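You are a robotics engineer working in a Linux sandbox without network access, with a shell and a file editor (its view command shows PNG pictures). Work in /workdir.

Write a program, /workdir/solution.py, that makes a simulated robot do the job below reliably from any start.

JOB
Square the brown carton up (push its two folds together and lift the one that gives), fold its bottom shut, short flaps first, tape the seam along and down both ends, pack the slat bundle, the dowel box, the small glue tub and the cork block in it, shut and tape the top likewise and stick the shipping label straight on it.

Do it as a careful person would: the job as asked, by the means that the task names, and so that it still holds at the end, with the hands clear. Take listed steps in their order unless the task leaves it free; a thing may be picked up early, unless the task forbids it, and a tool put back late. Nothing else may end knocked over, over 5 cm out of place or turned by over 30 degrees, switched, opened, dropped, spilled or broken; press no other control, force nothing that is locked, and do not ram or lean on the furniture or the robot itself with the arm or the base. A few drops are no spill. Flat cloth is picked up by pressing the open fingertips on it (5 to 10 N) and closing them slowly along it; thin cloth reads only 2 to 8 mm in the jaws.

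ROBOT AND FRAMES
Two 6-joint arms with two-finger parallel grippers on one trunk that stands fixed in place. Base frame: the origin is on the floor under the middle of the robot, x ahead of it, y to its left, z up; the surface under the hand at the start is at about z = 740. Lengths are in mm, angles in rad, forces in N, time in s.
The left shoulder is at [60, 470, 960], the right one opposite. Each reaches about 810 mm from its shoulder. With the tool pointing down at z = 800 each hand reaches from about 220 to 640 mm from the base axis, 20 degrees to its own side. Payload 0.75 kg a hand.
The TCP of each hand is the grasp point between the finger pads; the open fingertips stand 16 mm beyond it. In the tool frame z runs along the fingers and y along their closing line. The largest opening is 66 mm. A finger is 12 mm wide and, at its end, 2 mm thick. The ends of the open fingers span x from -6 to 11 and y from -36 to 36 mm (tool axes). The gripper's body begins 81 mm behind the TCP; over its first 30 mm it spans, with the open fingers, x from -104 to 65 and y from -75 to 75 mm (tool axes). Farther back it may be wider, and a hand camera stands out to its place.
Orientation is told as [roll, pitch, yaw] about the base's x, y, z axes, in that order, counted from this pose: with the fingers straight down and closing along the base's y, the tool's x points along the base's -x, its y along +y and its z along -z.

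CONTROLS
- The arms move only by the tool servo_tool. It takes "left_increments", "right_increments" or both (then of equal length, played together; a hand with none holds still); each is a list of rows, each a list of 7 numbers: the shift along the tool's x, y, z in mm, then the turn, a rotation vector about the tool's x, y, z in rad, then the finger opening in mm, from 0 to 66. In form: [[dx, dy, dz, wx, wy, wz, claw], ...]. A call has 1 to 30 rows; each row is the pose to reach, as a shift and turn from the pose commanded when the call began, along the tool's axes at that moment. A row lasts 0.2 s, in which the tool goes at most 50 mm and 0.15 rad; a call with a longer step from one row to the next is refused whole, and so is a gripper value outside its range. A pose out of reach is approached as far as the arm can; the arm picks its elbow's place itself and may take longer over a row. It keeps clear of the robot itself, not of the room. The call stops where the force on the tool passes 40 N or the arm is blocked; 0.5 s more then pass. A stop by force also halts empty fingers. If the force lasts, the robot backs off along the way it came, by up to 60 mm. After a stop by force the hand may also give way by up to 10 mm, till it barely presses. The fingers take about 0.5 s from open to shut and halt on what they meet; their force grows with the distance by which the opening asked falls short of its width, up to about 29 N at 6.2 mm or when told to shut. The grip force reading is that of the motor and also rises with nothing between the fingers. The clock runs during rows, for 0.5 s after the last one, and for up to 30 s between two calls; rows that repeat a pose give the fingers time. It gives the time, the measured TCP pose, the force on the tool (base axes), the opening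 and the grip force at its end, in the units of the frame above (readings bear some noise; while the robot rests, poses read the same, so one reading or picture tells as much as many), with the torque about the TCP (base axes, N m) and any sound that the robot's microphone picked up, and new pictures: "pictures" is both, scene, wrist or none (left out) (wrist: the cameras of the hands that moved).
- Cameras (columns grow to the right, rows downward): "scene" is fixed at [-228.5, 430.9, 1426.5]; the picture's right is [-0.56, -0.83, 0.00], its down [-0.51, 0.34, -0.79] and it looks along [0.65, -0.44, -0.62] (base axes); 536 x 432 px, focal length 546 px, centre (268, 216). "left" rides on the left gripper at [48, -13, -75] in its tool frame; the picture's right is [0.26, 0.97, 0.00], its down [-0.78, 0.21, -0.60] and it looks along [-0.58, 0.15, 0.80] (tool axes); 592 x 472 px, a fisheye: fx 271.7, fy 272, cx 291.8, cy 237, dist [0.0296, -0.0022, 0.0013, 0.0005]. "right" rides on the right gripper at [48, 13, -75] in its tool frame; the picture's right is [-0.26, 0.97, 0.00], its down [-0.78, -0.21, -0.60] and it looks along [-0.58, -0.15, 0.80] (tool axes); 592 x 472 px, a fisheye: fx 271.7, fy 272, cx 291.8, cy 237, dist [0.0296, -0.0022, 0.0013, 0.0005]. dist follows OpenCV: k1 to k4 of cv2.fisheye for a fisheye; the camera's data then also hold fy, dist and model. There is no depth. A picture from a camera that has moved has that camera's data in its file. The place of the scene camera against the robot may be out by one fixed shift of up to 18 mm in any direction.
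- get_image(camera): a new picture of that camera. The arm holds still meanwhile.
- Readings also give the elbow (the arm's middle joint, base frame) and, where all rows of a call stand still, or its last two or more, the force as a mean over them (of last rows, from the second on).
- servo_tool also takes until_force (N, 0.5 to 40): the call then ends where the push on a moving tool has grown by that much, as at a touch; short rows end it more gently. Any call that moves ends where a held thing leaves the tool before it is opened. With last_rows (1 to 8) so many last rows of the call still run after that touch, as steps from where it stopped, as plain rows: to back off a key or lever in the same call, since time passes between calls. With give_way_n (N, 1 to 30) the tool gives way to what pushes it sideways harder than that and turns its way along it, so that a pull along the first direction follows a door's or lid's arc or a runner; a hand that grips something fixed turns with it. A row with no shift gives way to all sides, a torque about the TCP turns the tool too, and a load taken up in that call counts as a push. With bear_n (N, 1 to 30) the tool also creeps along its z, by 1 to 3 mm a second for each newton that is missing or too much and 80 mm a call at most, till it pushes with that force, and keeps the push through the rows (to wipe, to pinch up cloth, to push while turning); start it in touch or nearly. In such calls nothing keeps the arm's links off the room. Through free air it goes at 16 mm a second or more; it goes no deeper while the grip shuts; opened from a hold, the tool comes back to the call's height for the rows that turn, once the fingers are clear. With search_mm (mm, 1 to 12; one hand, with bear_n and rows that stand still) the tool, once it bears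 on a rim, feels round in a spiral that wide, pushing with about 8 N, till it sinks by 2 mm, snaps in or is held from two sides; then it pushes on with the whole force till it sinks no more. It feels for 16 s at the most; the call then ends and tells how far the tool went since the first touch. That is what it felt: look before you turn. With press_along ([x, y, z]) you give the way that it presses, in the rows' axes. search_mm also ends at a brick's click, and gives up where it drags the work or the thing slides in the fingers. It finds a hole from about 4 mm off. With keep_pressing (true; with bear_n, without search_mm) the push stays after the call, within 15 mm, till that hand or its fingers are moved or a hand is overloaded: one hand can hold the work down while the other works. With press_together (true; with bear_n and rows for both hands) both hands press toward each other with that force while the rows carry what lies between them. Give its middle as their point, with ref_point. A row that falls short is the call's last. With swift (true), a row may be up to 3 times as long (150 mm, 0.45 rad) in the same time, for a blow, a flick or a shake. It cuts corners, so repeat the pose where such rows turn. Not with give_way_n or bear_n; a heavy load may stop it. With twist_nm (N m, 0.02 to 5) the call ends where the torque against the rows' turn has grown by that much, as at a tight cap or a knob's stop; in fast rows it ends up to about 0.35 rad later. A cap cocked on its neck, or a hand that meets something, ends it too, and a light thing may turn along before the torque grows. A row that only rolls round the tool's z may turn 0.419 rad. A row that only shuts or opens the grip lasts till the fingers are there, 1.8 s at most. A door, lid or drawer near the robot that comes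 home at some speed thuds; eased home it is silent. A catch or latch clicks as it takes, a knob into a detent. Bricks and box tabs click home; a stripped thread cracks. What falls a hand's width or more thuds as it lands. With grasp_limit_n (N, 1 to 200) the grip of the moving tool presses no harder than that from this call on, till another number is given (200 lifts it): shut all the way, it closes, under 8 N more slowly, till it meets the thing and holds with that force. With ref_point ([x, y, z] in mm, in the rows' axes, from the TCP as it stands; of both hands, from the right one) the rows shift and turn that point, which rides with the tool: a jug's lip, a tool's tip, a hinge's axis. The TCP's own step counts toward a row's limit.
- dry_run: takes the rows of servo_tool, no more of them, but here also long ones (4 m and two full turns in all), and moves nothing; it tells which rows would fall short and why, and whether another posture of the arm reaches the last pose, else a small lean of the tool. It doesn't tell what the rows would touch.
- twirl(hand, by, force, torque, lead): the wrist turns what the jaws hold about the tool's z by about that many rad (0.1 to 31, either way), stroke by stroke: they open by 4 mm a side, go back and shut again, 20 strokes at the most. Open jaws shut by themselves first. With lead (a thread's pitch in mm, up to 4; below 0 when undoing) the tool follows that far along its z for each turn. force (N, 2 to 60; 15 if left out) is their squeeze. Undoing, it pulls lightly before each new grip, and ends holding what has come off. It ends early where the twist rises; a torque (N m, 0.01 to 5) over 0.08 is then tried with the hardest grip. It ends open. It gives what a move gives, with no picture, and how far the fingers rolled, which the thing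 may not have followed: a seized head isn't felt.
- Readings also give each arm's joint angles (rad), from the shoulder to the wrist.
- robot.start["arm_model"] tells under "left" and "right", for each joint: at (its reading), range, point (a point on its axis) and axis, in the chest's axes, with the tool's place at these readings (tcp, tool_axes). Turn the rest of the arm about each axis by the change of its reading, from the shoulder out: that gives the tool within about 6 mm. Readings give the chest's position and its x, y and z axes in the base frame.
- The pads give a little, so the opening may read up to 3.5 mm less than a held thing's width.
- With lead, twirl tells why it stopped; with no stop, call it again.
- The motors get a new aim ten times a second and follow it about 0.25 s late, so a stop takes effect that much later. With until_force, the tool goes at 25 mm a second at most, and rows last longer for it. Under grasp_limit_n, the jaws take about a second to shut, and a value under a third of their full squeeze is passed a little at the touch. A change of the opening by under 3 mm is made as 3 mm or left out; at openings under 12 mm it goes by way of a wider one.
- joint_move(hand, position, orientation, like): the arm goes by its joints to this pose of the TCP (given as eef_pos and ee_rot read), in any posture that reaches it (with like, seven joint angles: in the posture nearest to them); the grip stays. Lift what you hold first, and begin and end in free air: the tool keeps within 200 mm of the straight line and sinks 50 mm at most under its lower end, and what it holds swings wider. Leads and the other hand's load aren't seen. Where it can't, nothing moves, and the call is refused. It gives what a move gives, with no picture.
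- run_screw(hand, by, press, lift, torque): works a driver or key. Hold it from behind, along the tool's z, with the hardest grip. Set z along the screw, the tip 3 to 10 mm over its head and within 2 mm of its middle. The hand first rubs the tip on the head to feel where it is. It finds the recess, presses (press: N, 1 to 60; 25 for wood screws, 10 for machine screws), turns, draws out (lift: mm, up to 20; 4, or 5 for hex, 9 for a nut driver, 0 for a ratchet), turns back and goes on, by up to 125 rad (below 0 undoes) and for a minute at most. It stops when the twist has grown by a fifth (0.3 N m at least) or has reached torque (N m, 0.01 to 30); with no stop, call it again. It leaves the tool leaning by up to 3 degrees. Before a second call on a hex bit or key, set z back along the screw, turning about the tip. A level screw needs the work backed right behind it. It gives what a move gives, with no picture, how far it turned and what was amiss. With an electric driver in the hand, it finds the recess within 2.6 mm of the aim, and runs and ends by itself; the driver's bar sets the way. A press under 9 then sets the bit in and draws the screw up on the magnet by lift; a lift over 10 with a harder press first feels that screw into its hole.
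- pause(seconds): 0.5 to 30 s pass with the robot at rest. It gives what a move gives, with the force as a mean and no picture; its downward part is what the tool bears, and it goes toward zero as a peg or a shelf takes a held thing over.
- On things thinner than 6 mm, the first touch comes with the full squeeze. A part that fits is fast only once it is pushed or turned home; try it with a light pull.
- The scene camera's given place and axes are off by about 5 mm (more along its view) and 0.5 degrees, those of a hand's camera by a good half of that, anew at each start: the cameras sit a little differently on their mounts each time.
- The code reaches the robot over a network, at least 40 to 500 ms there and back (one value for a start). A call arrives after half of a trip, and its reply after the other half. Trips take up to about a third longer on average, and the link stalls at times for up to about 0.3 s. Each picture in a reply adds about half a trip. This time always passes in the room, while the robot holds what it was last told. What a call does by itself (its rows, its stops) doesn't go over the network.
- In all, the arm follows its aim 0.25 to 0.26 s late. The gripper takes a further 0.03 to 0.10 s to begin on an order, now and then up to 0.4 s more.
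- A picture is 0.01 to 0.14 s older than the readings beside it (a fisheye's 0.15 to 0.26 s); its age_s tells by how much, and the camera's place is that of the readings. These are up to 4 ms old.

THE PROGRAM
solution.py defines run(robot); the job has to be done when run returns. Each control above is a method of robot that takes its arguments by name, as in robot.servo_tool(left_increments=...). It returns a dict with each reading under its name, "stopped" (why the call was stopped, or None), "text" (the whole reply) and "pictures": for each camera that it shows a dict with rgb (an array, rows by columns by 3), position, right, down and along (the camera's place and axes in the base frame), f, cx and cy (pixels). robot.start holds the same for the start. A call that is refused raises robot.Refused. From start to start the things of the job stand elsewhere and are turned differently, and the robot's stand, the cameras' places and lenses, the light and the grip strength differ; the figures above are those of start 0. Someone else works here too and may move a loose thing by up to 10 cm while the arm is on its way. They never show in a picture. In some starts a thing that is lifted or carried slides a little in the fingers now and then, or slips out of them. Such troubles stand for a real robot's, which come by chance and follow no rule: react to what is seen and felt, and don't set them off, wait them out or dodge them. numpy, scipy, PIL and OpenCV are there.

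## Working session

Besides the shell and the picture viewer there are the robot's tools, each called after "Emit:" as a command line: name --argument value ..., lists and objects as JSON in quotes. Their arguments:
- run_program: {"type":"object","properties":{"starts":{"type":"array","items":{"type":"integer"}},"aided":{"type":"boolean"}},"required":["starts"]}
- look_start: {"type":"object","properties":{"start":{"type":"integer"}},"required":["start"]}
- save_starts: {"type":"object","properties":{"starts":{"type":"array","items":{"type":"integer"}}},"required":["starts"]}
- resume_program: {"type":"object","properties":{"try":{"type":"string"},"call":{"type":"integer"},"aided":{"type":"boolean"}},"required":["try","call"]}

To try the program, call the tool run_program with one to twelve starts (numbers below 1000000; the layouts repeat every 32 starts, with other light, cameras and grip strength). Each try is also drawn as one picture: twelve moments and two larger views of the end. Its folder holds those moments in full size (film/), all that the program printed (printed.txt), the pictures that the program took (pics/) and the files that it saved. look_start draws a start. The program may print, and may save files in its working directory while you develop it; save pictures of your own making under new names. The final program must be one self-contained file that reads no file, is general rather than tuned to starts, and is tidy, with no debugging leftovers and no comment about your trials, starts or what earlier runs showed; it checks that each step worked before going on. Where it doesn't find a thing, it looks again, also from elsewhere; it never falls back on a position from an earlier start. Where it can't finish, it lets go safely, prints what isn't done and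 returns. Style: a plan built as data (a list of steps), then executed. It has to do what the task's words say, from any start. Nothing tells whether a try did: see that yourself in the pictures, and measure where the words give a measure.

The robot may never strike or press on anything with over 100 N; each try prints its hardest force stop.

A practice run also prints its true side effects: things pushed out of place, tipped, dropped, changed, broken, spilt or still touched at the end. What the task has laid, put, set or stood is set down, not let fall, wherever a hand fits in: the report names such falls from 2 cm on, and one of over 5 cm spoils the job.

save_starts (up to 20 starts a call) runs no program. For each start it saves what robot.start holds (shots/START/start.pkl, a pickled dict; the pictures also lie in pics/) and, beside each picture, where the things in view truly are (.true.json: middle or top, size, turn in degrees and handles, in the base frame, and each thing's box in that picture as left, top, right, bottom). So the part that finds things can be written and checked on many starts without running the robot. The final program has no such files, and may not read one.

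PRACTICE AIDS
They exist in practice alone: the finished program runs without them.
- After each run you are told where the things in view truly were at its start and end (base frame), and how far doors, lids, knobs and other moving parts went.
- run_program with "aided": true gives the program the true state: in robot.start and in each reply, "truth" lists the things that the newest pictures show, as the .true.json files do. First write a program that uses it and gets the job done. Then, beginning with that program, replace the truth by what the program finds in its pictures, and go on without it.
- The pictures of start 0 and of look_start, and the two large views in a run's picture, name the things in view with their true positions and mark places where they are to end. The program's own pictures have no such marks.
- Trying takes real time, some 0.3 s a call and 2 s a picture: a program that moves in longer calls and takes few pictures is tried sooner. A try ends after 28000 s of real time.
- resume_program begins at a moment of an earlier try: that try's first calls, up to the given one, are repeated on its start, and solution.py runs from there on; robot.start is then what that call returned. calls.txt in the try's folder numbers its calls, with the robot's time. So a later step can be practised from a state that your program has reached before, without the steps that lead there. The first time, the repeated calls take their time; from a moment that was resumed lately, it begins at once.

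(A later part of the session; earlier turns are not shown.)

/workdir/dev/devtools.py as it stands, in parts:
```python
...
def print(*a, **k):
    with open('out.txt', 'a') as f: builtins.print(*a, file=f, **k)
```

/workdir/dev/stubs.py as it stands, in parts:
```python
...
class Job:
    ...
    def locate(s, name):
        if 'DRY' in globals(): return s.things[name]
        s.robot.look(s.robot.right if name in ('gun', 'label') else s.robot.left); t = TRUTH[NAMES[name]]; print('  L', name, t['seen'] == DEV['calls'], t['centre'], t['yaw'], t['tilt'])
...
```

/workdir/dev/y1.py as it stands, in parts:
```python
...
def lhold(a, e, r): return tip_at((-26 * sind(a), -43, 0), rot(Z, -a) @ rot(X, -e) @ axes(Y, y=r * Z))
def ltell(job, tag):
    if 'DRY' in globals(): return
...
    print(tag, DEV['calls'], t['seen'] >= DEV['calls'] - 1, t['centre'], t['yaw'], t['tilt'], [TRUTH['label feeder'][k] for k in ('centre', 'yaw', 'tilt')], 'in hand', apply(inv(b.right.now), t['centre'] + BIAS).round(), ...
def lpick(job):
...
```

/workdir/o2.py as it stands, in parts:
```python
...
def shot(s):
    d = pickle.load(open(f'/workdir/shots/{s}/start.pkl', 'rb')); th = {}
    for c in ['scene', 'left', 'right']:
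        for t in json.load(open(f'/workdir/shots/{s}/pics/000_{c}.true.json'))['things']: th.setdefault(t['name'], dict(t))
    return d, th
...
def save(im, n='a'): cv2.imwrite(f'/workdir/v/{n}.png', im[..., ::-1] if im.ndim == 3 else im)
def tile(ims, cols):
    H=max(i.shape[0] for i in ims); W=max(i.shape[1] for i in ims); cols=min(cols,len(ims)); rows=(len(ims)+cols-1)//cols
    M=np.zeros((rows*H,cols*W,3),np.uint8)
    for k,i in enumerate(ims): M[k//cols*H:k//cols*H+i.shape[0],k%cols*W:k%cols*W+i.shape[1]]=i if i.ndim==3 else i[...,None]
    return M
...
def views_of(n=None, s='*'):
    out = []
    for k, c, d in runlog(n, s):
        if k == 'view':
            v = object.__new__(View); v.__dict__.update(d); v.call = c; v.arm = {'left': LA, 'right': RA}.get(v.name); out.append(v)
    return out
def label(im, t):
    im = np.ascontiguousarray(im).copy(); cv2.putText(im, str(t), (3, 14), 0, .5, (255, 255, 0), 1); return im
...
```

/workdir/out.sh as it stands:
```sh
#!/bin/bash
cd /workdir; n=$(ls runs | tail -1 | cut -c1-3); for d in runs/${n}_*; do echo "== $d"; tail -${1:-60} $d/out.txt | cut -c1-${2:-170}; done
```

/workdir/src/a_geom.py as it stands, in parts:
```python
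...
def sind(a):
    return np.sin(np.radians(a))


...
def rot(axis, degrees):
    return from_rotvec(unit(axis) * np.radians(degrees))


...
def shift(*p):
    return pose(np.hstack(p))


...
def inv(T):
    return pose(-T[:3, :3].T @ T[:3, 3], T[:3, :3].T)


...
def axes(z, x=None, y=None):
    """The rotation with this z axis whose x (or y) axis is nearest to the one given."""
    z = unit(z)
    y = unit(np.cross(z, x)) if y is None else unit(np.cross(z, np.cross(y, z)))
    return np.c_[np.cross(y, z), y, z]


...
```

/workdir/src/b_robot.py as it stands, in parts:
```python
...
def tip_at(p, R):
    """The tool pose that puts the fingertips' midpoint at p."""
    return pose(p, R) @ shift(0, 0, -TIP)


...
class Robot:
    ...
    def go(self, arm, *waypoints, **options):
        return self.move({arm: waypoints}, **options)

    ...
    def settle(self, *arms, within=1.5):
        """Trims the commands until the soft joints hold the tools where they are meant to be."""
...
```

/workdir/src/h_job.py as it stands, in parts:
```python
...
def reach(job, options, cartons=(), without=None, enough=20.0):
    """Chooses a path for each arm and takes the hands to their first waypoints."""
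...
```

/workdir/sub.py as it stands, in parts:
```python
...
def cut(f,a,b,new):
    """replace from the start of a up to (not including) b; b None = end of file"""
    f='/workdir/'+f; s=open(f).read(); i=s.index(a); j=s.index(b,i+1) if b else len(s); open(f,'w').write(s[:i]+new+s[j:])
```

```bash
cd /workdir && cat dev/devtools.py dev/stubs.py dev/y1.py dev/y2.py mk.sh o.sh dry.py py sub.py
```

```text
import pickle, os, glob, time, traceback
np.set_printoptions(precision=2, suppress=True, linewidth=200)
LOG = []; TRUTH = {}; DEV = dict(calls=0, quiet=True, time=0)
_call = Robot.call
def _devcall(self, control, **a):
    r = _call(self, control, **a)
    DEV['calls'] += 1
    DEV['time'] = r.get('time', DEV['time'])
    for t in r.get('truth') or []: TRUTH[t['name']] = dict(t, seen=DEV['calls'])
    extra = [l for l in r['text'].split('\n') if not l.startswith(('left_', 'right_', 'time', 'chest', 'taken', 'stops so far', 'heard: rip', 'left joints', 'right joints'))]
    extra += [l for l in r['text'].split('\n') if l.startswith(('left_', 'right_')) and l.split(':')[0].split('_', 1)[1] not in ('eef_pos', 'ee_rot', 'contact_force', 'mean force', 'ft_torque', 'width', 'gripper_force', 'joint angles', 'elbow')]
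    if extra or r['stopped']: print('  !', DEV['calls'], r['stopped'], extra)
    return r
Robot.call = _devcall
_play = Robot.play
def _devplay(self, tracks, **o):
    before = {a.name: a.q for a in tracks}
    r = _play(self, tracks, **o)
    LOG.append(('play', DEV['calls'], {a.name: dict(q0=before[a.name], rows=np.array([x[0] for x in tracks[a]]), trim=a.trim.copy(), q=a.joints + a.offset, now=a.now, aim=a.aim, force=a.force, torque=a.torque, width=a.width, stopped=r) for a in tracks}))
    return r
Robot.play = _devplay
_look = Robot.look
def _devlook(self, arm=None):
    v = _look(self, arm)
    LOG.append(('view', DEV['calls'], dict({k: x for k, x in vars(v).items() if k != 'arm'}, name=arm.name if arm else 'scene', truth=dict(TRUTH), step=DEV.get('step'), hands={a.name: (a.now, a.joints + a.offset, a.width) for a in self.arms})))
    return v
Robot.look = _devlook
def st(tag, *arms):
    for a in arms:
        print(f"{tag} #{DEV['calls']} {a.name[0]}", a.now[:3, 3].round(0), 'err', (a.now - a.aim)[:3, 3].round(1), np.degrees(rotvec(a.now @ inv(a.aim))).round(1), 'F', a.force.round(0), 'w', a.width, a.squeeze)
def tr(tag='', *more):
    o = []
    for n, t in TRUTH.items():
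        if t['seen'] < DEV['calls']: continue
        if 'now' in t: o.append(''.join(w[0] for w in n.split()[2:]) + f"={t['now']:.0f}")
        elif n == 'brown carton' or any(m in n for m in more): o.insert(0, f"{n.split()[-1]} {t['centre']} yaw {t['yaw']} tilt {t['tilt']}")
    print('  T', tag, f"#{DEV['calls']}", ' '.join(o))
def dump_state(job):
    link = job.robot.link; job.robot.link = None
    try: s = pickle.dumps(_flat(job))
    finally: job.robot.link = link
    return s
def _flat(o, memo=None):
    memo = {} if memo is None else memo
    if type(o).__name__ in globals() and hasattr(o, '__dict__') and type(o) is globals()[type(o).__name__]:
        if id(o) in memo: return ('@ref', id(o))
        memo[id(o)] = 1; return ('@obj', id(o), type(o).__name__, {k: _flat(v, memo) for k, v in vars(o).items()})
    if isinstance(o, dict): return ('@dict', [(_flat(k, memo), _flat(v, memo)) for k, v in o.items()])
    if isinstance(o, (list, tuple)): return ('@seq', type(o), [_flat(v, memo) for v in o])
    return o
def _unflat(o, memo):
    if not isinstance(o, tuple): return o
    if o[0] == '@ref': return memo[o[1]]
    if o[0] == '@dict': return {_unflat(k, memo): _unflat(v, memo) for k, v in o[1]}
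    if o[0] == '@seq': return o[1](_unflat(v, memo) for v in o[2])
    x = memo[o[1]] = object.__new__(globals()[o[2]])
    for k, v in o[3].items(): x.__dict__[k] = _unflat(v, memo)
    return x
def checkpoint(job, name):
    pickle.dump((dump_state(job), DEV['calls'], dict(TRUTH), name), open(f"ck_{DEV['time']:.1f}_{job.robot.right.reading[0, 3]:.0f}.pkl", 'wb'))
    print(f"CK {name} call {DEV['calls']} t={DEV['time']:.0f}")
def restore(link):
    """job and the name of the last finished step, if this is a resumed try"""
    for t in link.start.get('truth') or []: TRUTH[t['name']] = dict(t, seen=0)
    if link.start['time'] < 0.3: return None, None
    fs = [(abs(float(f.split('_')[-2]) - link.start['time']) + abs(float(f.split('_')[-1][:-4]) - link.start['right_eef_pos'][0]) // 2, -os.path.getmtime(f), f) for f in glob.glob('/workdir/runs/*/ck_*.pkl') if f.split('/')[-2].split('start')[1].split('_')[0] == os.getcwd().split('start')[1].split('_')[0]]
    f = min(fs); s, DEV['calls'], t, name = pickle.load(open(f[2], 'rb')); print('restored', f[2][14:], name, round(f[0], 2))
    for k, v in t.items(): TRUTH.setdefault(k, v)
    job = upgrade(_unflat(pickle.loads(s), {})); job.robot.link = link
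    for a in job.robot.arms:
        a.read(link.start)
        for k in ('push', 'pushing'): a.__dict__.setdefault(k, np.zeros(3))
        a.__dict__.setdefault('cargo', np.zeros((0, 4))); a.__dict__.setdefault('synced', False)
    return job, name
def run_steps(link, make, steps):
    job, done = restore(link)
    if job is None: job = make(link)
    names = steps.split()
    try:
        for s in names[names.index(done) + 1 if done else 0:]:
            DEV['step'] = s; globals()[s](job); checkpoint(job, s)
    except Failure as e: print('FAILURE', DEV['step'], e)
    except Exception: print(traceback.format_exc()[-900:])
    finally: pickle.dump(LOG, open('log.pkl', 'wb'))
import builtins
def print(*a, **k):
    with open('out.txt', 'a') as f: builtins.print(*a, file=f, **k)

BIAS = vec(0, -5, 2)
NAMES = dict(slat='slat bundle', dowel='dowel box', tub='small glue tub', cork='cork block', gun='red tape gun', label='shipping label')
def true_pose(name):
    t = TRUTH[NAMES.get(name, name)]; return pose(t['centre'] + BIAS, rot(Z, t['yaw']))
def explain(options, scenes, idle=None):
    """what limits each arm's best path, and the hand-hand distance"""
    tracks = []
    for arm, paths in options.items():
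        rs = [rate(arm, p, scenes) for p in paths]; k = int(np.argmax([r[0] for r in rs])); m, qs = rs[k]; p = paths[k]
        print(arm.name, [round(max(-99, r[0])) for r in rs])
        if qs is None:
            for n, w in enumerate(p): print('   ', n, [(q.round(1).tolist(), round(ease(arm, q))) for q in arm.postures(w[0])])
            continue
        print('  ease', [round(ease(arm, q)) for q in qs]); print('  dist', [round(s.distance(arm_balls(arm, q, 0)[len(FINGER_BALLS):])) for q, s in zip(qs, itertools.cycle(scenes))])
        d, n, B = min((s.distance(b[None]), n, tuple(b)) for n, (q, s) in enumerate(zip(qs, itertools.cycle(scenes))) for b in arm_balls(arm, q, 0)[len(FINGER_BALLS):]); print('  ball', n, np.round(B), apply(inv(arm.fk(qs[n])), B[:3]).round())
        tracks.append([loaded_balls(arm, q, w[1]) for q, w in zip(qs, p)])
    if idle and tracks: tracks.append([loaded_balls(idle, idle.q, idle.width)] * len(tracks[0]))
    if len(tracks) == 2: print('  hands', [round(d) for d in map(ball_distance, *tracks)])
def true_carton(since=3):
    fresh = {n[13:]: t for n, t in TRUTH.items() if n.startswith('brown carton') and 'centre' in t and t['seen'] >= max(x['seen'] for x in TRUTH.values()) - since}
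    sides = ['back', 'right', 'front', 'left']
    a = [180 - t['now'] if n == 'back wall' else t['now'] for n, t in fresh.items() if n.endswith('wall')]
    names = [s + ' wall' if s != 'front' else '' for s in sides] + [f'{s} {e} flap' for e in ('bottom', 'top') for s in sides]
    c = Carton(np.eye(4), np.mean(a) if a else 90, [TRUTH.get('brown carton ' + n, {}).get('now', 0) for n in names[4:]])
    P = np.array([(T[:3, 3], fresh[n]['centre'] + BIAS) for n, (T, _) in zip(names, c.boxes()) if n in fresh]); m = P.mean(0)
    U, _, V = np.linalg.svd((P[:, 1] - m[1]).T @ (P[:, 0] - m[0])); R = U @ np.diag([1, 1, np.linalg.det(U @ V)]) @ V
    return c.changed(T=pose(m[1] - R @ m[0], R))

def nearest_telling(c, like):
    return min((c, c.turned_round(), c.turned_over(), c.turned_over().turned_round()), key=lambda k: gap(k.T, like.T)[1])
def tell(c): return f"{c.T[:3, 3].round(0)} yaw {heading(c.T[:3, 0]):.1f} z {c.T[:3, 2].round(2)} corner {c.corner:.1f} {c.flaps.round(0)}"
def rel(job, tag, *arms):
    R = job.carton.T[:3, :3]
    for a in arms: job.robot.look(a)
    c = nearest_telling(true_carton(len(arms) - 1), job.carton)
    print(tag, f"#{DEV['calls']}", *[f"{((a.now - a.aim)[:3, 3] @ R).round()} F{(a.force @ R).round()} w{a.width:.0f}" for a in arms], '|', tell(c))
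def upgrade(job):
    if hasattr(job, 'bot'): job.robot = job.__dict__.pop('bot')
    job.robot.__dict__.setdefault('heard', '')
    if not hasattr(job, 'things'):
        job.things = {k: (true_pose(k), vec(*TRUTH[n]['size'])) for k, n in NAMES.items() if k != 'label'}; job.held = {}
        job.things.update(feeder=(true_pose('label') @ shift(0, 14, -37), vec(120, 146, 76)), card=(pose((797, 0, 873), rot(Y, 30)), vec(10, 420, 300)))
    if 'feeder' in job.things: job.things = {**{k: v[0] for k, v in job.things.items() if k in NAMES}, 'label': true_pose('label'), 'leaflet': job.things['card'][0]}
    return job
class Job:
    def __init__(s, link): s.robot = Robot(link)
    def scene(s, carton, without=None): return Solids(carton.boxes() + [b for n, T in s.things.items() if n != without for b in boxes_of(n, T)])
    def observe(s, expected=None):
        s.carton = expected or s.carton
        if 'DRY' in globals(): return s.carton
        for a in (None, *s.robot.arms): s.robot.look(a)
        s.carton = nearest_telling(true_carton(2), s.carton); print('  C', f"#{DEV['calls']}", tell(s.carton))
        return s.carton
    def locate(s, name):
        if 'DRY' in globals(): return s.things[name]
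        s.robot.look(s.robot.right if name in ('gun', 'label') else s.robot.left); t = TRUTH[NAMES[name]]; print('  L', name, t['seen'] == DEV['calls'], t['centre'], t['yaw'], t['tilt'])
        s.things[name] = true_pose(name); return true_pose(name)
    def peek(s, name):
        s.robot.look(s.robot.right if name in ('gun', 'label') else s.robot.left); t = TRUTH[NAMES[name]]; print('  P', name, t['seen'] == DEV['calls'], apply(inv(s.carton.T), t['centre'] + BIAS).round(), round(t['yaw'] - heading(s.carton.T[:3, 0])), t['tilt'])
    def hold(s, arm, name, grip):
        balls = GUN_BALLS if name == 'gun' else box_balls(SIZES[name])
        s.held[arm] = (name, grip, s.things.pop(name)); arm.load, arm.cargo = (WEIGHTS[name], grip[:3, 3]), np.c_[apply(grip, balls[:, :3]), balls[:, 3]]
    def let_go(s, arm, opening):
        name, grip, size = s.held.pop(arm); s.things[name] = arm.aim @ grip; arm.load, arm.cargo = (0, 0 * Z), np.zeros((0, 4))
        s.robot.go(arm, opening, hold=3)
def p1(j): pack(j, 'slat', -42, 0, 0, 36)
def p2(j): pack(j, 'dowel', 42, 26, 0, 10)
def p3(j): pack(j, 'tub', -42, 36, 30, 0)
def p4(j): pack(j, 'cork', 42, 26, 34, 10)
slide2, short2, front2, back2, take2, tape2, return2 = slide_to_work, fold_short_flaps, fold_front_flap, fold_back_flap, take_gun, tape_seam, return_gun
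def run(link): run_steps(link, Job, 'stand slide_to_work fold_short_flaps fold_front_flap fold_back_flap take_gun tape_seam return_gun turn_over p1 p2 p3 p4 slide2 short2 tuck_front_flap front2 back2 take2 tape2 return2 lpick')
def lhold(a, e, r): return tip_at((-26 * sind(a), -43, 0), rot(Z, -a) @ rot(X, -e) @ axes(Y, y=r * Z))
def ltell(job, tag):
    if 'DRY' in globals(): return
    b = job.robot; b.look(b.right); t = TRUTH['shipping label']
    print(tag, DEV['calls'], t['seen'] >= DEV['calls'] - 1, t['centre'], t['yaw'], t['tilt'], [TRUTH['label feeder'][k] for k in ('centre', 'yaw', 'tilt')], 'in hand', apply(inv(b.right.now), t['centre'] + BIAS).round(), 'F', b.right.force.round(), b.right.width)
def lpick(job):
    b = job.robot; L, R = b.arms; T = job.locate('label')
    Ps = [T @ lhold(-90, 9, r) for r in (1, -1)]
    p = reach(job, {R: [[(P @ shift(0, 0, -40), 30.), (P, 30.)] for P in Ps]})[R]
    b.go(R, p[1], step=10, hold=2); b.settle(R)
    b.go(R, 0., hold=5); b.go(R, -14 * Z, hold=2); ltell(job, 'shut'); R.load = (.002, Z * 40)
    for d in (4, 8, 12, 16, 22, 30): b.go(R, shift(-d * T[:3, 1]) @ p[1][0], step=4, hold=2); ltell(job, d)
    b.go(R, 0 * Z)
    b.go(R, shift(0, 0, 60) @ R.aim, step=8, hold=2); ltell(job, 'up')
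    job.lgrip = inv(T) @ p[1][0]
def ftest(job):
    b = job.robot; L, R = b.arms; c = job.observe()
    def at(i, side, lean, z, off=0, push=11., w=24., tilt=0):
        tips = np.array([(x, y, 0) for x in (-6, 9) for y in (-w / 2 - 2, w / 2 + 2)])
        Q, wall = axes(-Y, x=side * Z) @ rot(Y, -lean) @ rot(X, tilt), c.walls()[i][0]
        return wall @ tip_at((0, BOARD + off - (tips @ Q.T)[:, 1].min(), z), Q), w, -push * wall[:3, 1]
    reach(job, {L: [[at(0, -1, -32, 10, 25, 0)]], R: [[at(2, 1, 35, 10, 25, 0)]]})
    for ll, lr, w in ((-32, 35, 24.), (-32, 27, 24.), (-32, 18, 24.), (-32, 8, 24.), (-32, 0, 24.), (-20, 42, 24.), (-32, 42, 0.), (-32, 42, 60.)):
        P = lambda z, off, push: {L: at(0, -1, ll, z, off, push), R: at(2, 1, lr, z, off, push, w)}
        b.move({a: [P(*k)[a] for k in ((10, 8, 0), (10, 0, 0), (10, 0, 4), (10, 0, 8), (10, 0, 11), (10, 0, 11), (10, 0, 11), (28, 0, 11))] for a in b.arms}, step=6, hold=2)
        if 'DRY' not in globals():
            b.look(R); b.look(); k = nearest_telling(true_carton(1), c)
            print(ll, lr, w, *[f"{apply(inv(k.T) @ a.now, Z * TIP).round()} F{(a.force @ k.T[:3, :3]).round()}" for a in b.arms], tell(k)[:50])
            c = c.changed(T=planar(*k.T[:2, 3], heading(k.T[:3, 0]), 863))
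        b.move({a: [raised((a.aim,), -18), 0 * Z] for a in b.arms}, step=6, hold=1)
def run(link): run_steps(link, Job, 'return_gun ftest')
#!/bin/bash
cd /workdir; cat src/*.py dev/devtools.py $(for f in "$@"; do echo dev/$f.py; done) > solution.py; python3 -m py_compile solution.py
#!/bin/bash
/workdir/out.sh ${1:-40} 400 | sed 's/array//g; s/[][()]//g; s/\.,//g; s/\. / /g; s/-0 /0 /g; s/np.float64//g; s/  */ /g' | cut -c1-${2:-170}
"""dry.py RUN STEP : runs solution.py kinematically from the checkpoint after STEP in run RUN"""
import sys, glob, os, builtins
exec(compile(open('/workdir/solution.py').read(), 'solution.py', 'exec'))
print = builtins.print; os.chdir('/tmp'); DRY = True
def restore(link):
    for f in glob.glob(f'/workdir/runs/{sys.argv[1].zfill(3)}*/ck_*.pkl'):
        s, DEV['calls'], t, name = pickle.load(open(f, 'rb'))
        if name == sys.argv[2]: break
    else: raise SystemExit('no such checkpoint')
    TRUTH.update(t); job = upgrade(_unflat(pickle.loads(s), {}))
    for a in job.robot.arms:
        for k in ('push', 'pushing'): a.__dict__.setdefault(k, np.zeros(3))
        a.__dict__.setdefault('cargo', np.zeros((0, 4))); a.__dict__.setdefault('synced', False)
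    return job, name
ROWS = [0]
def _set(a, q):
    a.q, a.aim, a.joints = q, a.fk(q), q - a.offset; a.reading = a.fk(a.joints)
def play(self, tracks, **o):
    ROWS[0] += max(map(len, tracks.values())) + 3
    ms = []
    for k in range(max(map(len, tracks.values()))):
        ms.append(ball_distance(*[loaded_balls(a, a.q, a.opening) for a in self.arms]))
        for a, rows in tracks.items():
            q, w, a.push = rows[min(k, len(rows) - 1)]
            d = gap(a.aim, a.fk(q))
            if d[0] > 48 or d[1] > 8.3 or abs(q - a.q).max() > .5: print('LONG ROW', a.name, d, q - a.q)
            _set(a, q); a.opening = w; a.width = 30 if w == 0 and ('grasp_limit_n' in o or a.load[0]) else w
    L, R = self.arms; m = ball_distance(*[loaded_balls(a, a.q, a.opening) for a in self.arms])
    m = min(m, *ms)
    if m < 8: print('HANDS CLOSE', round(m), 'bare', round(ball_distance(*[arm_balls(a, a.q, a.opening) for a in self.arms])))
def jump(self, a, q): os.environ.get("J") and print("J", a.name, a.q, q, a.aim[:3, 3].round(), a.fk(q)[:3, 3].round()); _set(a, q); a.synced = True; ROWS[0] += 8
Robot.play, Robot.jump, Robot.look, Robot.call = play, jump, lambda *a: None, lambda *a, **k: dict(text='', stopped=None)
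Robot.heard = property(lambda s: 'rip snap', lambda s, v: None)
Job.peek = st = rel = tr = gun_now = lambda *a: None
checkpoint = lambda j, n: print('ok', n, ROWS[0] / 5)
run(None)
#!/bin/bash
cd /workdir; PYTHONPATH=$PYTHONPATH:/workdir exec python3 "$@"
def sub(f,a,b,n=None):
    f='/workdir/'+f; s=open(f).read(); assert a in s,(f,a); open(f,'w').write(s.replace(a,b))
def cut(f,a,b,new):
    """replace from the start of a up to (not including) b; b None = end of file"""
    f='/workdir/'+f; s=open(f).read(); i=s.index(a); j=s.index(b,i+1) if b else len(s); open(f,'w').write(s[:i]+new+s[j:])
```

```bash
cd /workdir && cat o2.py dev/x0.py dev/x1_square.py dev/x1_stand.py
```

```text
import glob, pickle, os, json, sys
for f in sorted(glob.glob('/workdir/src/*.py')): exec(compile(open(f).read(), f, 'exec'))
np.set_printoptions(precision=2, suppress=True, linewidth=200)
def shot(s):
    d = pickle.load(open(f'/workdir/shots/{s}/start.pkl', 'rb')); th = {}
    for c in ['scene', 'left', 'right']:
        for t in json.load(open(f'/workdir/shots/{s}/pics/000_{c}.true.json'))['things']: th.setdefault(t['name'], dict(t))
    return d, th
def rundir(n=None, s='*'):
    if n is None: n = max(int(d.split('_')[0]) for d in os.listdir('/workdir/runs'))
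    return sorted(glob.glob(f"/workdir/runs/{int(n):03d}_start{s}") or glob.glob(f"/workdir/runs/{int(n):03d}_*"))[0]
def runlog(n=None, s='*'): return pickle.load(open(rundir(n, s) + '/log.pkl', 'rb'))
def save(im, n='a'): cv2.imwrite(f'/workdir/v/{n}.png', im[..., ::-1] if im.ndim == 3 else im)
def tile(ims, cols):
    H=max(i.shape[0] for i in ims); W=max(i.shape[1] for i in ims); cols=min(cols,len(ims)); rows=(len(ims)+cols-1)//cols
    M=np.zeros((rows*H,cols*W,3),np.uint8)
    for k,i in enumerate(ims): M[k//cols*H:k//cols*H+i.shape[0],k%cols*W:k%cols*W+i.shape[1]]=i if i.ndim==3 else i[...,None]
    return M
_d = shot(15)[0]; LA, RA = Arm('left', _d), Arm('right', _d)
def views_of(n=None, s='*'):
    out = []
    for k, c, d in runlog(n, s):
        if k == 'view':
            v = object.__new__(View); v.__dict__.update(d); v.call = c; v.arm = {'left': LA, 'right': RA}.get(v.name); out.append(v)
    return out
def label(im, t):
    im = np.ascontiguousarray(im).copy(); cv2.putText(im, str(t), (3, 14), 0, .5, (255, 255, 0), 1); return im
def panels(T, wall=2, flaps={}):
    """dict name -> (pose, size) ; pose origin at panel centre"""
    out = {}; t = 3.5
    P = T @ shift(-110, 0, t / 2)
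    for name, w, a in (('f', 220, wall), ('r', 150, 180 - wall), ('b', 220, wall), ('l', 150, 0)):
        M = P @ shift(w / 2, 0, -t / 2); h = 45.5 if w == 220 else 42
        out[name + 'w'] = (M, vec(w, 2 * h, t))
        for e, s in (('b', -1), ('t', 1)):
            out[name + e + 'f'] = (M @ shift(0, s * h, 0) @ turn(X, s * flaps.get(name + e + 'f', 0)) @ shift(0, s * 37.5, 0), vec(w - 6, 75, t))
        P = P @ shift(w, 0, 0) @ turn(Y, -a)
    return out
def draw_box(im, v, T, size, col=(0, 255, 0), sc=1):
    c = np.array([[x, y, z] for x in (-.5, .5) for y in (-.5, .5) for z in (-.5, .5)]) * size
    for i in range(8):
        for k in (1, 2, 4):
            if not i & k:
                p = (v.project(apply(T, np.linspace(c[i], c[i | k], 12))) + .5) * sc - .5
                cv2.polylines(im, [np.clip(p * 16, -1e6, 1e6).astype(np.int32)], False, col, 1, cv2.LINE_AA, 4)
def up(im, sc): return cv2.resize(im, None, fx=sc, fy=sc, interpolation=cv2.INTER_CUBIC if sc > 1 else cv2.INTER_AREA)
def show(n, calls, cols=3, sc=1, crop=None, s='*'):
    ims = []
    for v in views_of(n, s):
        if calls is None or v.call in calls:
            im = v.rgb if crop is None else v.rgb[crop[1]:crop[3], crop[0]:crop[2]]
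            ims.append(label(up(im, sc), f'{v.call}{v.name}'))
    save(tile(ims, cols))
def rectify(v, T, x0, x1, y0, y1, sc=3, grid=20):
    xs, ys = np.arange(x0, x1, 1 / sc), np.arange(y1, y0, -1 / sc)
    G = np.stack([*np.meshgrid(xs, ys), np.zeros((len(ys), len(xs)))], -1)
    uv = v.project(apply(T, G)).astype(np.float32); im = cv2.remap(v.rgb, uv[..., 0], uv[..., 1], cv2.INTER_CUBIC)
    if grid:
        for x in range(int(np.ceil(x0 / grid)) * grid, int(x1), grid):
            cv2.putText(im, str(x), (int((x - x0) * sc) - 8, 10), 0, .35, (255, 255, 0), 1)
            for y in range(int(np.ceil(y0 / grid)) * grid, int(y1), grid):
                cv2.circle(im, (int((x - x0) * sc), int((y1 - y) * sc)), 1, (0, 255, 0), -1)
                cv2.putText(im, str(y), (0, int((y1 - y) * sc) + 4), 0, .35, (255, 255, 0), 1)
    return im
def explain(options, scenes):
    """what limits each arm's best path, and the hand-hand distance"""
    tracks = []
    for arm, paths in options.items():
        rs = [rate(arm, p, scenes) for p in paths]; k = int(np.argmax([r[0] for r in rs])); m, qs = rs[k]; p = paths[k]
        print(arm.name, [round(max(-99, r[0])) for r in rs])
        if qs is None:
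            for n, w in enumerate(p): print('   ', n, [(q.round(1).tolist(), round(ease(arm, q))) for q in arm.postures(w[0])])
            continue
        print('  ease', [round(ease(arm, q)) for q in qs]); print('  dist', [round(s.distance(arm_balls(arm, q, 0)[len(FINGER_BALLS):])) for q, s in zip(qs, itertools.cycle(scenes))])
        tracks.append([loaded_balls(arm, q, w[1]) for q, w in zip(qs, p)])
    if len(tracks) == 2: print('  hands', [round(d) for d in map(ball_distance, *tracks)])
class Job:
    def __init__(s, link): s.bot = Robot(link)
SURVEY = [[0.77, -0.03, 1.59, -0.14, 0.86, 0.88], [1.37, -0.2, 2.03, -1.02, 1.28, -1.73], [-0.17, 0.7, 0.85, 0.93, 1.87, -1.22], [-0.09, 0.35, 1.66, 1.17, 1.0, -1.04],
          [-0.44, -0.2, 2.4, 1.33, 1.08, -1.23], [-0.15, 0.55, 1.68, 1.53, 1.42, 1.19], [0.7, 0.15, 1.98, 1.29, -0.57, 2.6], [0.45, 0.1, 2.22, -1.01, -0.53, 2.23]]
def cal(j):
    b = j.bot; views = []
    for a in b.arms: b.jump(a, HOME)
    views.append(b.look())
    for q in SURVEY:
        b.swing({a: [vec(*q)] for a in b.arms}, hold=3); st('v', *b.arms)
        views += [b.look(a) for a in b.arms]
    b.swing({a: [HOME] for a in b.arms}, hold=2); st('home', *b.arms)
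    t = time.process_time(); calibrate(b, views); print('cpu', time.process_time() - t)

BIAS = vec(0, -5, 2)
def true_pose(name):
    t = TRUTH[name]; return pose(t['centre'] + BIAS, rot(Z, t['yaw']))
ITEMS = ['slat bundle', 'dowel box', 'small glue tub', 'cork block']
def things(*skip):
    out = [(true_pose(n), vec(*TRUTH[n]['size'])) for n in ITEMS + ['red tape gun'] if n not in skip]
    return out + [(true_pose('shipping label') @ shift(0, 14, -37), vec(120, 146, 76)), (pose((797, 0, 873), rot(Y, 30)), vec(10, 420, 300))]
def lying():
    a = TRUTH[max((n for n in TRUTH if n.endswith(('left wall', 'right wall'))), key=lambda n: TRUTH[n]['seen'])]['now']
    return Carton(true_pose('brown carton') @ pose((75 * cosd(a), 0, 1.5 + 75 * sind(a)), axes(-Y, y=Z)), a)
def approach(b, options, scenes, now):
    m, picks = choose(options, scenes); print('  pick', round(m, 1), picks and {a.name: (p[0], p[1][0]) for a, p in picks.items()})
    if m < 0:
        if not picks:
            for a, (w, paths) in options.items():
                if choose({a: (w, paths)}, scenes)[1]: continue
                for p in sorted(paths, key=lambda p: sum(not a.postures(T) for T in p))[:2]: print('   ', a.name, [[q[3:].round(1).tolist() for q in a.postures(T)] for T in p])
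        for a, p in (picks or {}).items():
            for q, s in zip(p[1], scenes): why(a, q, options[a][0], s)
        raise Failure('no way')
    for a, (i, qs) in picks.items():
        if a.opening != options[a][0]: b.go(a, float(options[a][0]))
        travel(b, a, qs[0], now)
    return [p[0] for p in picks.values()]
def leaning(tilts, azs, rolls):
    return [rot(Z, az) @ rot(Y, t) @ rot(Z, r) @ DOWN for t in tilts for az in azs for r in rolls]
def watch(b, arm, target, scene, azs, els=(35, 50, 20), dists=(230, 300)):
    """put arm's camera on the side az (heading from the target to the eye)"""
    paths = []
    for d in dists:
      for az in azs:
        for el in els:
          u = vec(cosd(el) * cosd(az), cosd(el) * sind(az), sind(el))
          for r in (0, 180, 90, -90):
            R = axes(-u, x=Z) @ rot(Z, r) @ rot(Y, 15)
            paths.append([pose(target + d * u, R) @ shift(-arm.mount[:3, 3])])
    approach(b, {arm: (66, paths)}, [scene], scene)
def gun_now(tag=''):
    t = TRUTH['red tape gun']; print('  gun', tag, t['seen'] == DEV['calls'], t['centre'], t['yaw'], t['tilt'], t['handles'], t['foot_top_z'])
def why(arm, q, opening, scene):
    B = arm_balls(arm, q, opening); d = [scene.distance(x[None]) for x in B]; k = len(FINGER_BALLS) + int(np.argmin(d[len(FINGER_BALLS):]))
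    print('   why', arm.name, 'ease', round(ease(arm, q)), 'ball', B[k].round(), apply(inv(arm.fk(q)), B[k, :3]).round(), round(d[k]))

def true_carton(since=3):
    fresh = {n[13:]: t for n, t in TRUTH.items() if n.startswith('brown carton') and 'centre' in t and t['seen'] >= max(x['seen'] for x in TRUTH.values()) - since}
    sides = ['back', 'right', 'front', 'left']
    a = [180 - t['now'] if n == 'back wall' else t['now'] for n, t in fresh.items() if n.endswith('wall')]
    names = [s + ' wall' if s != 'front' else '' for s in sides] + [f'{s} {e} flap' for e in ('bottom', 'top') for s in sides]
    c = Carton(np.eye(4), np.mean(a) if a else 90, [TRUTH.get('brown carton ' + n, {}).get('now', 0) for n in names[4:]])
    P = np.array([(T[:3, 3], fresh[n]['centre'] + BIAS) for n, (T, _) in zip(names, c.boxes()) if n in fresh]); m = P.mean(0)
    U, _, V = np.linalg.svd((P[:, 1] - m[1]).T @ (P[:, 0] - m[0])); R = U @ np.diag([1, 1, np.linalg.det(U @ V)]) @ V
    return c.changed(T=pose(m[1] - R @ m[0], R))
def see(j, tag='', cams='slr'):
    b = j.bot
    for k in cams: b.look(dict(s=None, l=b.left, r=b.right)[k])
    if 'DRY' in globals() and hasattr(j, 'carton'): return j.carton
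    c = true_carton(len(cams) - 1)
    print('  C', tag, f"#{DEV['calls']}", c.T[:3, 3].round(0), 'yaw', round(heading(c.T[:3, 0]), 1), 'z', c.T[:3, 2].round(2), 'corner', round(c.corner, 1), c.flaps.round(0))
    return c
RR = lambda t: axes(vec(0, sind(t), -cosd(t)), x=-X)
def wall(): return TRUTH['brown carton left wall']['now'], TRUTH['brown carton back wall']['now']
def square(j):
    b = j.bot; L, R = b.arms
    RL = RR(-35)
    pad = lambda y, z, t=15: tip_at(vec(433, y, z), RR(t)) @ shift(0, 33, 0)
    b.move({L: [(tip_at(vec(433, 215, 850), RL), 0), tip_at(vec(433, 200, 755), RL)], R: [(pad(-205, 880), 66), pad(-200, 760)]}, hold=2)
    b.move({L: [tip_at(vec(433, 192, 741), RL)], R: [pad(-200, 740)]}, step=4, hold=3)
    print('table', apply(L.now, Z * TIP), apply(R.now, (0, -33, TIP)))
    for z in (748, 750, 752, 754):
        b.go(R, pad(-198, z), step=6, hold=1); b.go(R, pad(-176, z), step=6, hold=1)
        print(z, 'contact', apply(R.now, (0, -33, TIP)))
        L.push, R.push = -22 * Y, 22 * Y
        b.move({R: [R.aim], L: [L.aim]}, hold=8)
        if b.go(R, pad(-176, z + 20), step=4, hold=3): break
        st(z, L, R); b.look(R); tr(wall())
        if wall()[1] < 176: return
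        L.push, R.push = 0 * Y, 0 * Y
        b.move({R: [pad(-176, z)], L: [L.aim]}, step=4, hold=4)
    raise Failure('no')
def more(j):
    b = j.bot; L, R = b.arms
    dy = lambda a: -np.interp(a, (10, 98), (0, 130))
    P = lambda a, r=150: tip_at(vec(436, -32 + dy(a) - r * cosd(a), 746 + r * sind(a)), RR(15 + min(a, 100) / 4)) @ shift(0, 33, 0)
    tip = apply(L.aim, Z * TIP); Q = lambda a: tip_at(tip + (0, dy(a), 2), RR(-np.interp(a, (45, 85), (35, 48))))
    L.push, R.push = -6 * Y, 6 * Y
    A = (20, 30, 45); b.move({R: list(map(P, A)), L: list(map(Q, A))}, step=6)
    L.push, R.push = -6 * Y, 3 * Y - 8 * Z
    A = (60, 70, 82, 90, 98); b.move({R: list(map(P, A)), L: list(map(Q, A))}, step=8, hold=2); st(98, L, R); b.look(R); tr(wall())
    R.push = -10 * Z; L.push = 0 * Y; b.move({L: [L.aim], R: [R.aim]}, hold=3)
    b.go(L, shift(0, 15, 3) @ L.aim, shift(0, 130, 40) @ L.aim, shift(0, 250, 150) @ L.aim, step=15); b.look(L); tr(wall())
    R.push = -5 * Z
    b.go(R, *map(P, (105, 110, 120, 130, 140)), step=8, hold=2); st(140, R); b.look(L); tr(wall())
    b.go(R, *map(P, (130, 120, 110, 100)), step=8, hold=2); st(100, R); b.look(L); tr(wall())
    R.push = 0 * Z; b.go(R, P(95, 152), P(88, 170), P(80, 230), step=6, hold=2); b.look(L); tr(wall()); b.look()
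def run(link): run_steps(link, Job, 'cal square more')
def stand(j):
    b = j.bot; L, R = b.arms
    for a in b.arms: a.push = 0 * Z
    c = see(j); goal = planar(410, -55, -45, 742 + 120.5)
    high = pose((*c.T[:2, 3], 890), c.T[:3, :3])
    over = shift(0, 0, 60) @ goal
    Ts = [c.T, c.T, high, shift(0, 0, 40) @ blend(high, over, .33), shift(0, 0, 40) @ blend(high, over, .67), over, goal, goal]
    print(Ts[4][2, 2])
    cs = [c.changed(T=T) for T in Ts]; scenes = [Solids(things() + x.boxes()) for x in cs]
    backs = (62, 0, 0, 0, 0, 0, 0, 70)
    plans = [(psi, r) for psi in (0, 20, -20, 35, -35, 45, -45) for r in (1, -1)]
    paths = [[x.walls()[0][0] @ pose((psi * .6, 1.75, 100), rot(Y, psi) @ axes(-Z, y=r * Y)) @ shift(0, 0, -k) for x, k in zip(cs, backs)] for psi, r in plans]
    for p in paths: p[0] = turn(Y, 8, apply(p[0], Z * TIP)) @ p[0]
    for a in b.arms: print(a.name, [round(rate(a, p, 30, scenes)[0]) if rate(a, p, 30, scenes)[1] else None for p in paths])
    travel(b, R, HOME, scenes[0])
    A = max(b.arms, key=lambda a: choose({a: (30, paths)}, scenes)[0])
    i, = approach(b, {A: (30, paths)}, scenes, scenes[0]); print(plans[i]); P = paths[i]
    b.go(A, P[0], hold=1); b.settle(A); b.go(A, P[1], step=15, hold=2); see(j, 'in', A.name[0]); b.go(A, 0., hold=4); st('grip', A); see(j, 'grip', 's' + A.name[0])
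    b.go(A, P[2], step=15, hold=2); see(j, 'up', 's' + A.name[0])
    b.go(A, *P[3:6], step=20, hold=2); j.carton = cs[5]; k = see(j, 'over', 's' + A.name[0])
    D = pose(P[5][:3, 3], over[:3, :3] @ k.T[:3, :3].T) @ shift(-P[5][:3, 3])
    G = inv(D @ k.T) @ D @ P[5]
    b.go(A, over @ G, hold=2); see(j, 'level', 's' + A.name[0])
    b.go(A, goal @ G, step=8, hold=2); st('down', A); see(j, 'down', 's' + A.name[0])
    b.go(A, 40., hold=4); b.go(A, A.aim @ shift(0, 0, -110)); j.carton = cs[-1]; j.carton = see(j, 'free')
def run(link): run_steps(link, Job, 'cal square more stand')
```

View /workdir/start0/pics/000_scene.png

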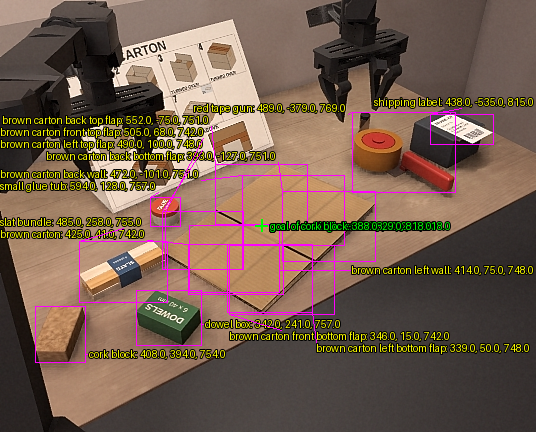

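```bash
cd /workdir
./py - <<'EOF'
from o2 import *
d,th=shot(15)
for k,v in th.items():
    if 'label' in k: print(k,v)
import json
print(json.load(open('/workdir/shots/15/pics/000_scene.true.json')).keys())
EOF
ls runs | tail -5; ls runs/079*; du -sh runs
```

```text
shipping label {'name': 'shipping label', 'centre': [493.0, -445.0, 815.0], 'size': [76.0, 114.0, 0.0], 'yaw': -90.0, 'tilt': 0, 'foot_top_z': [814.0, 816.0], 'box': [323, 74, 356, 87]}
dict_keys(['time_s', 'things'])
075_start15
076_start15
077_start15
078_start15
079_start15
calls.txt
ck_947.6_429.pkl
film
film.png
log.pkl
out.txt
pics
printed.txt
solution.py
1.6G	runs
```

```bash
cd /workdir && cat runs/079*/out.txt | cut -c1-200; rm -f v/a.png; ./py - <<'EOF'
from o2 import *
vs=views_of(79)
print([(v.call,v.name) for v in vs])
save(tile([label(v.rgb,v.call) for v in vs[:2]],2))
EOF
```

```text
restored 077_start15/ck_921.7_374.pkl return2 0.0
  L label True [493.0, -445.0, 815.0] -90.0 0
  pick 19.8 {'right': ([0], array([-0.59,  0.94,  1.51,  1.01,  1.8 , -1.  ]))}
shut 534 True [493.0, -445.0, 815.0] -90.0 0 [[519.0, -445.0, 777.0], -90.0, 0] in hand [-44.   9.  42.] F [ 4. -4.  1.] 4.6
4 536 True [492.0, -445.0, 815.0] -90.0 0 [[518.0, -445.0, 777.0], -90.0, 0] in hand [-43.   9.  42.] F [13. -4. -2.] 4.6
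8 538 True [491.0, -446.0, 816.0] -91.0 0 [[517.0, -446.0, 777.0], -91.0, 0] in hand [-44.  10.  42.] F [15. -3. -1.] 4.6
12 540 True [490.0, -446.0, 817.0] -93.0 0 [[516.0, -447.0, 777.0], -93.0, 0] in hand [-46.  11.  41.] F [15. -3. -3.] 4.6
16 542 True [487.0, -448.0, 821.0] -95.0 0 [[513.0, -449.0, 777.0], -95.0, 0] in hand [-47.  15.  38.] F [14. -2. -4.] 4.6
22 544 True [484.0, -449.0, 821.0] -98.0 0 [[510.0, -451.0, 777.0], -98.0, 0] in hand [-50.  14.  36.] F [16. -1. -4.] 4.4
30 546 True [480.0, -450.0, 821.0] -100.0 0 [[506.0, -453.0, 778.0], -100.0, 0] in hand [-52.  14.  34.] F [15. -1. -3.] 4.1
up 549 True [470.0, -454.0, 862.0] -100.0 24 [[487.0, -464.0, 777.0], -103.0, 0] in hand [-52. -11.  36.] F [ 6. -3. -6.] 0.0
CK lpick call 549 t=948
[(525, 'right'), (534, 'right'), (536, 'right'), (538, 'right'), (540, 'right'), (542, 'right'), (544, 'right'), (546, 'right'), (549, 'right')]
```

View /workdir/v/a.png

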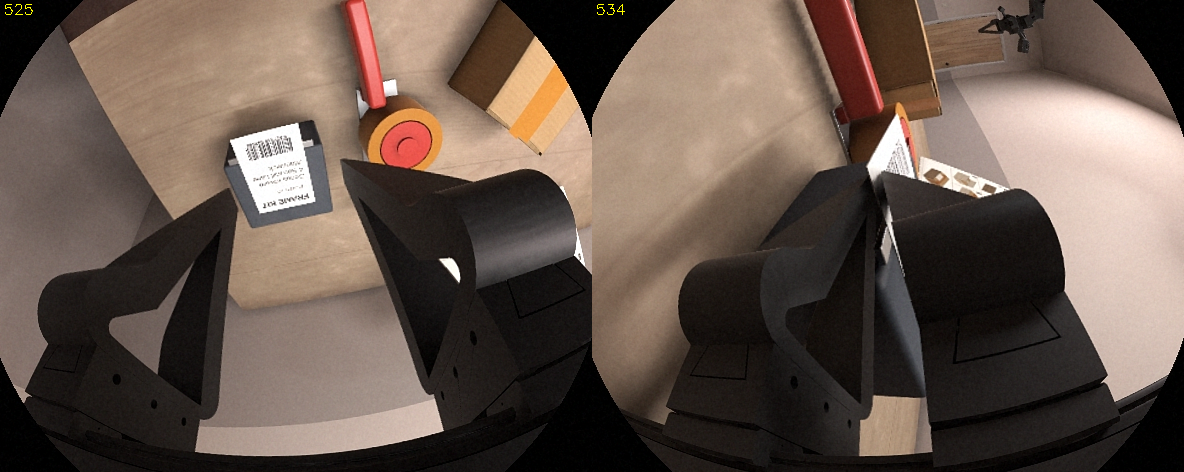

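```bash
cd /workdir && python3 - <<'EOF'
from sub import *
cut('dev/y1.py','def lhold',"def ltell","def lhold(a, e, r): return tip_at((-26 * sind(a), -45 - 8 * abs(sind(a)), 0), rot(Z, -a) @ rot(X, -e) @ axes(Y, y=r * Z))\n")
cut('dev/y1.py','def lpick',None,'''def lpick(job):
    b = job.robot; L, R = b.arms; T = job.locate('label')
    Ps = [T @ lhold(-80, 15, r) for r in (1, -1)]
    p = reach(job, {R: [[(P @ shift(0, 0, -40), 30.), (P, 30.)] for P in Ps]})[R]
    b.go(R, p[1], step=10, hold=2); b.settle(R); ltell(job, 'open')
    b.go(R, 0., hold=5); ltell(job, 'shut'); R.load = (.002, Z * 40)
    for d in (5, 10, 20, 30): b.go(R, shift(-d * T[:3, 1] + d * Z) @ p[1][0], step=4, hold=2); ltell(job, d)
    b.go(R, shift(0, 0, 60) @ R.aim, step=8, hold=2); ltell(job, 'up')
    job.lgrip = inv(T) @ p[1][0]
''')
EOF
./mk.sh stubs y1 && python3 dry.py 77 return2
```

```text
  pick 20.0 {'right': ([0], array([-0.64,  0.78,  1.78,  1.05,  1.59, -1.05]))}
ok lpick 19.2
```

Emit:
resume_program --try "077_start15" --call 524 --aided true

```text
start 15: the program ran to its end; ended at 944 s after 21 calls; force stops 0; side effects: pk label is still touched; picture: runs/080_start15/film.png
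truly, at the start (base frame, mm): brown carton middle [433.0, 75.0, 742.0], turned -90.0 degrees; slat bundle middle [451.0, 364.0, 755.0], turned -178.0 degrees; brown carton inside top [393.0, 75.0, 818.0], turned -90.0 degrees; dowel box middle [431.0, 476.0, 757.0], turned 71.0 degrees; small glue tub middle [609.0, 54.0, 757.0], turned 3.0 degrees; cork block middle [610.0, 206.0, 754.0], turned 98.0 degrees; shipping label middle [493.0, -445.0, 815.0], turned -90.0 degrees; brown carton back bottom flap middle [349.0, -75.0, 751.0], turned to 0.0 degrees (shut 90.0, open 0.0); brown carton back wall middle [433.0, -75.0, 751.0], turned to 178.0 degrees (shut 90.0, open 0.0); brown carton left wall middle [433.0, 110.0, 748.0], turned to 2.0 degrees (shut 90.0, open 0.0); brown carton left top flap middle [513.0, 110.0, 748.0], turned to 0.0 degrees (shut 90.0, open 0.0); brown carton left bottom flap middle [353.0, 110.0, 748.0], turned to 0.0 degrees (shut 90.0, open 0.0); brown carton front bottom flap middle [349.0, 75.0, 742.0], turned to 0.0 degrees (shut 90.0, open 0.0); brown carton back top flap middle [517.0, -75.0, 751.0], turned to 0.0 degrees (shut 90.0, open 0.0); brown carton front top flap middle [517.0, 75.0, 742.0], turned to 0.0 degrees (shut 90.0, open 0.0); red tape gun middle [462.0, -291.0, 769.0], turned 10.0 degrees
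truly, at the end (base frame, mm): brown carton middle [352.0, -124.0, 787.0], turned 147.0 degrees; brown carton inside top [394.0, -60.0, 748.0], turned 147.0 degrees; shipping label middle [460.0, -452.0, 885.0], turned -89.0 degrees; label feeder middle [519.0, -445.0, 777.0], turned -90.0 degrees; red tape gun middle [470.0, -287.0, 769.0], turned 7.0 degrees; brown carton left wall middle [485.0, -120.0, 787.0], turned to 87.7 degrees (shut 90.0, open 0.0); brown carton left top flap middle [452.0, -101.0, 829.0], turned to 89.9 degrees (shut 90.0, open 0.0); brown carton front top flap middle [373.0, -93.0, 833.0], turned to 90.2 degrees (shut 90.0, open 0.0)
truly, parts that move: brown carton back bottom flap turns from 90 (shut) to 0 (open) degrees: 0 at the start, 0 to 0 on the way, 0 at the end; brown carton back wall turns from 90 (shut) to 0 (open) degrees: 178 at the start, 178 to 178 on the way, 178 at the end; brown carton left wall turns from 90 (shut) to 0 (open) degrees: 2 at the start, 2 to 87.7 on the way, 87.7 at the end; brown carton left top flap turns from 90 (shut) to 0 (open) degrees: 0 at the start, 0 to 89.9 on the way, 89.9 at the end; brown carton left bottom flap turns from 90 (shut) to 0 (open) degrees: 0 at the start, 0 to 0 on the way, 0 at the end; brown carton front bottom flap turns from 90 (shut) to 0 (open) degrees: 0 at the start, 0 to 0 on the way, 0 at the end; brown carton back top flap turns from 90 (shut) to 0 (open) degrees: 0 at the start, 0 to 90.2 on the way, 90.2 at the end; brown carton front top flap turns from 90 (shut) to 0 (open) degrees: 0 at the start, 0 to 90.2 on the way, 90.2 at the end
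```

```bash
cd /workdir && ./o.sh 30 200
```

```text
== runs/080_start15
restored 077_start15/ck_921.7_374.pkl return2 0.0
 L label True 493.0, -445.0, 815.0 -90.0 0
 pick 20.0 {'right': 0, -0.64, 0.78, 1.78, 1.05, 1.59, -1.05}
open 533 True 493.0, -445.0, 815.0 -90.0 0 519.0, -445.0, 777.0, -90.0, 0 in hand -49 9 49 F -2 3 3 29.7
shut 535 True 493.0, -445.0, 819.0 -90.0 0 519.0, -445.0, 777.0, -90.0, 0 in hand -49 11 48 F -3 1 5 0.0
5 537 True 488.0, -446.0, 820.0 -90.0 4 519.0, -445.0, 777.0, -90.0, 0 in hand -49 9 49 F 5 -2 -4 0.0
10 539 True 483.0, -447.0, 823.0 -90.0 8 519.0, -445.0, 777.0, -90.0, 0 in hand -49 7 48 F 6 -2 -5 0.0
20 541 True 473.0, -447.0, 828.0 -90.0 16 519.0, -445.0, 777.0, -90.0, 0 in hand -49 2 50 F 6 -2 -5 0.0
30 543 True 462.0, -448.0, 833.0 -89.0 22 519.0, -445.0, 777.0, -90.0, 0 in hand -49 -4 49 F 5 -2 -4 0.0
up 545 True 460.0, -452.0, 885.0 -89.0 29 519.0, -445.0, 777.0, -90.0, 0 in hand -48 -12 48 F 2 1 -5 0.0
CK lpick call 545 t=944
```

```bash
cd /workdir; rm -f v/a.png; ./py - <<'EOF'
from o2 import *
vs=views_of(80)
print([(v.call,v.name) for v in vs])
import glob
print(sorted(glob.glob('runs/080*/film/*')))
save(tile([label(v.rgb,v.call) for v in (vs[1],vs[2],vs[-3],vs[-1])],2))
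print(vs[-1].truth['shipping label'])
EOF
```

```text
[(525, 'right'), (533, 'right'), (535, 'right'), (537, 'right'), (539, 'right'), (541, 'right'), (543, 'right'), (545, 'right')]
['runs/080_start15/film/00_920s.png', 'runs/080_start15/film/01_920s.png', 'runs/080_start15/film/02_920s.png', 'runs/080_start15/film/03_920s.png', 'runs/080_start15/film/04_920s.png', 'runs/080_start15/film/05_920s.png', 'runs/080_start15/film/06_944s.png', 'runs/080_start15/film/07_944s.png', 'runs/080_start15/film/08_944s.png', 'runs/080_start15/film/09_944s.png', 'runs/080_start15/film/10_944s.png', 'runs/080_start15/film/11_944s.png']
{'name': 'shipping label', 'centre': [460.0, -452.0, 885.0], 'size': [76.0, 114.0, 0.0], 'yaw': -89.0, 'tilt': 29, 'foot_top_z': [858.0, 913.0], 'seen': 545}
```

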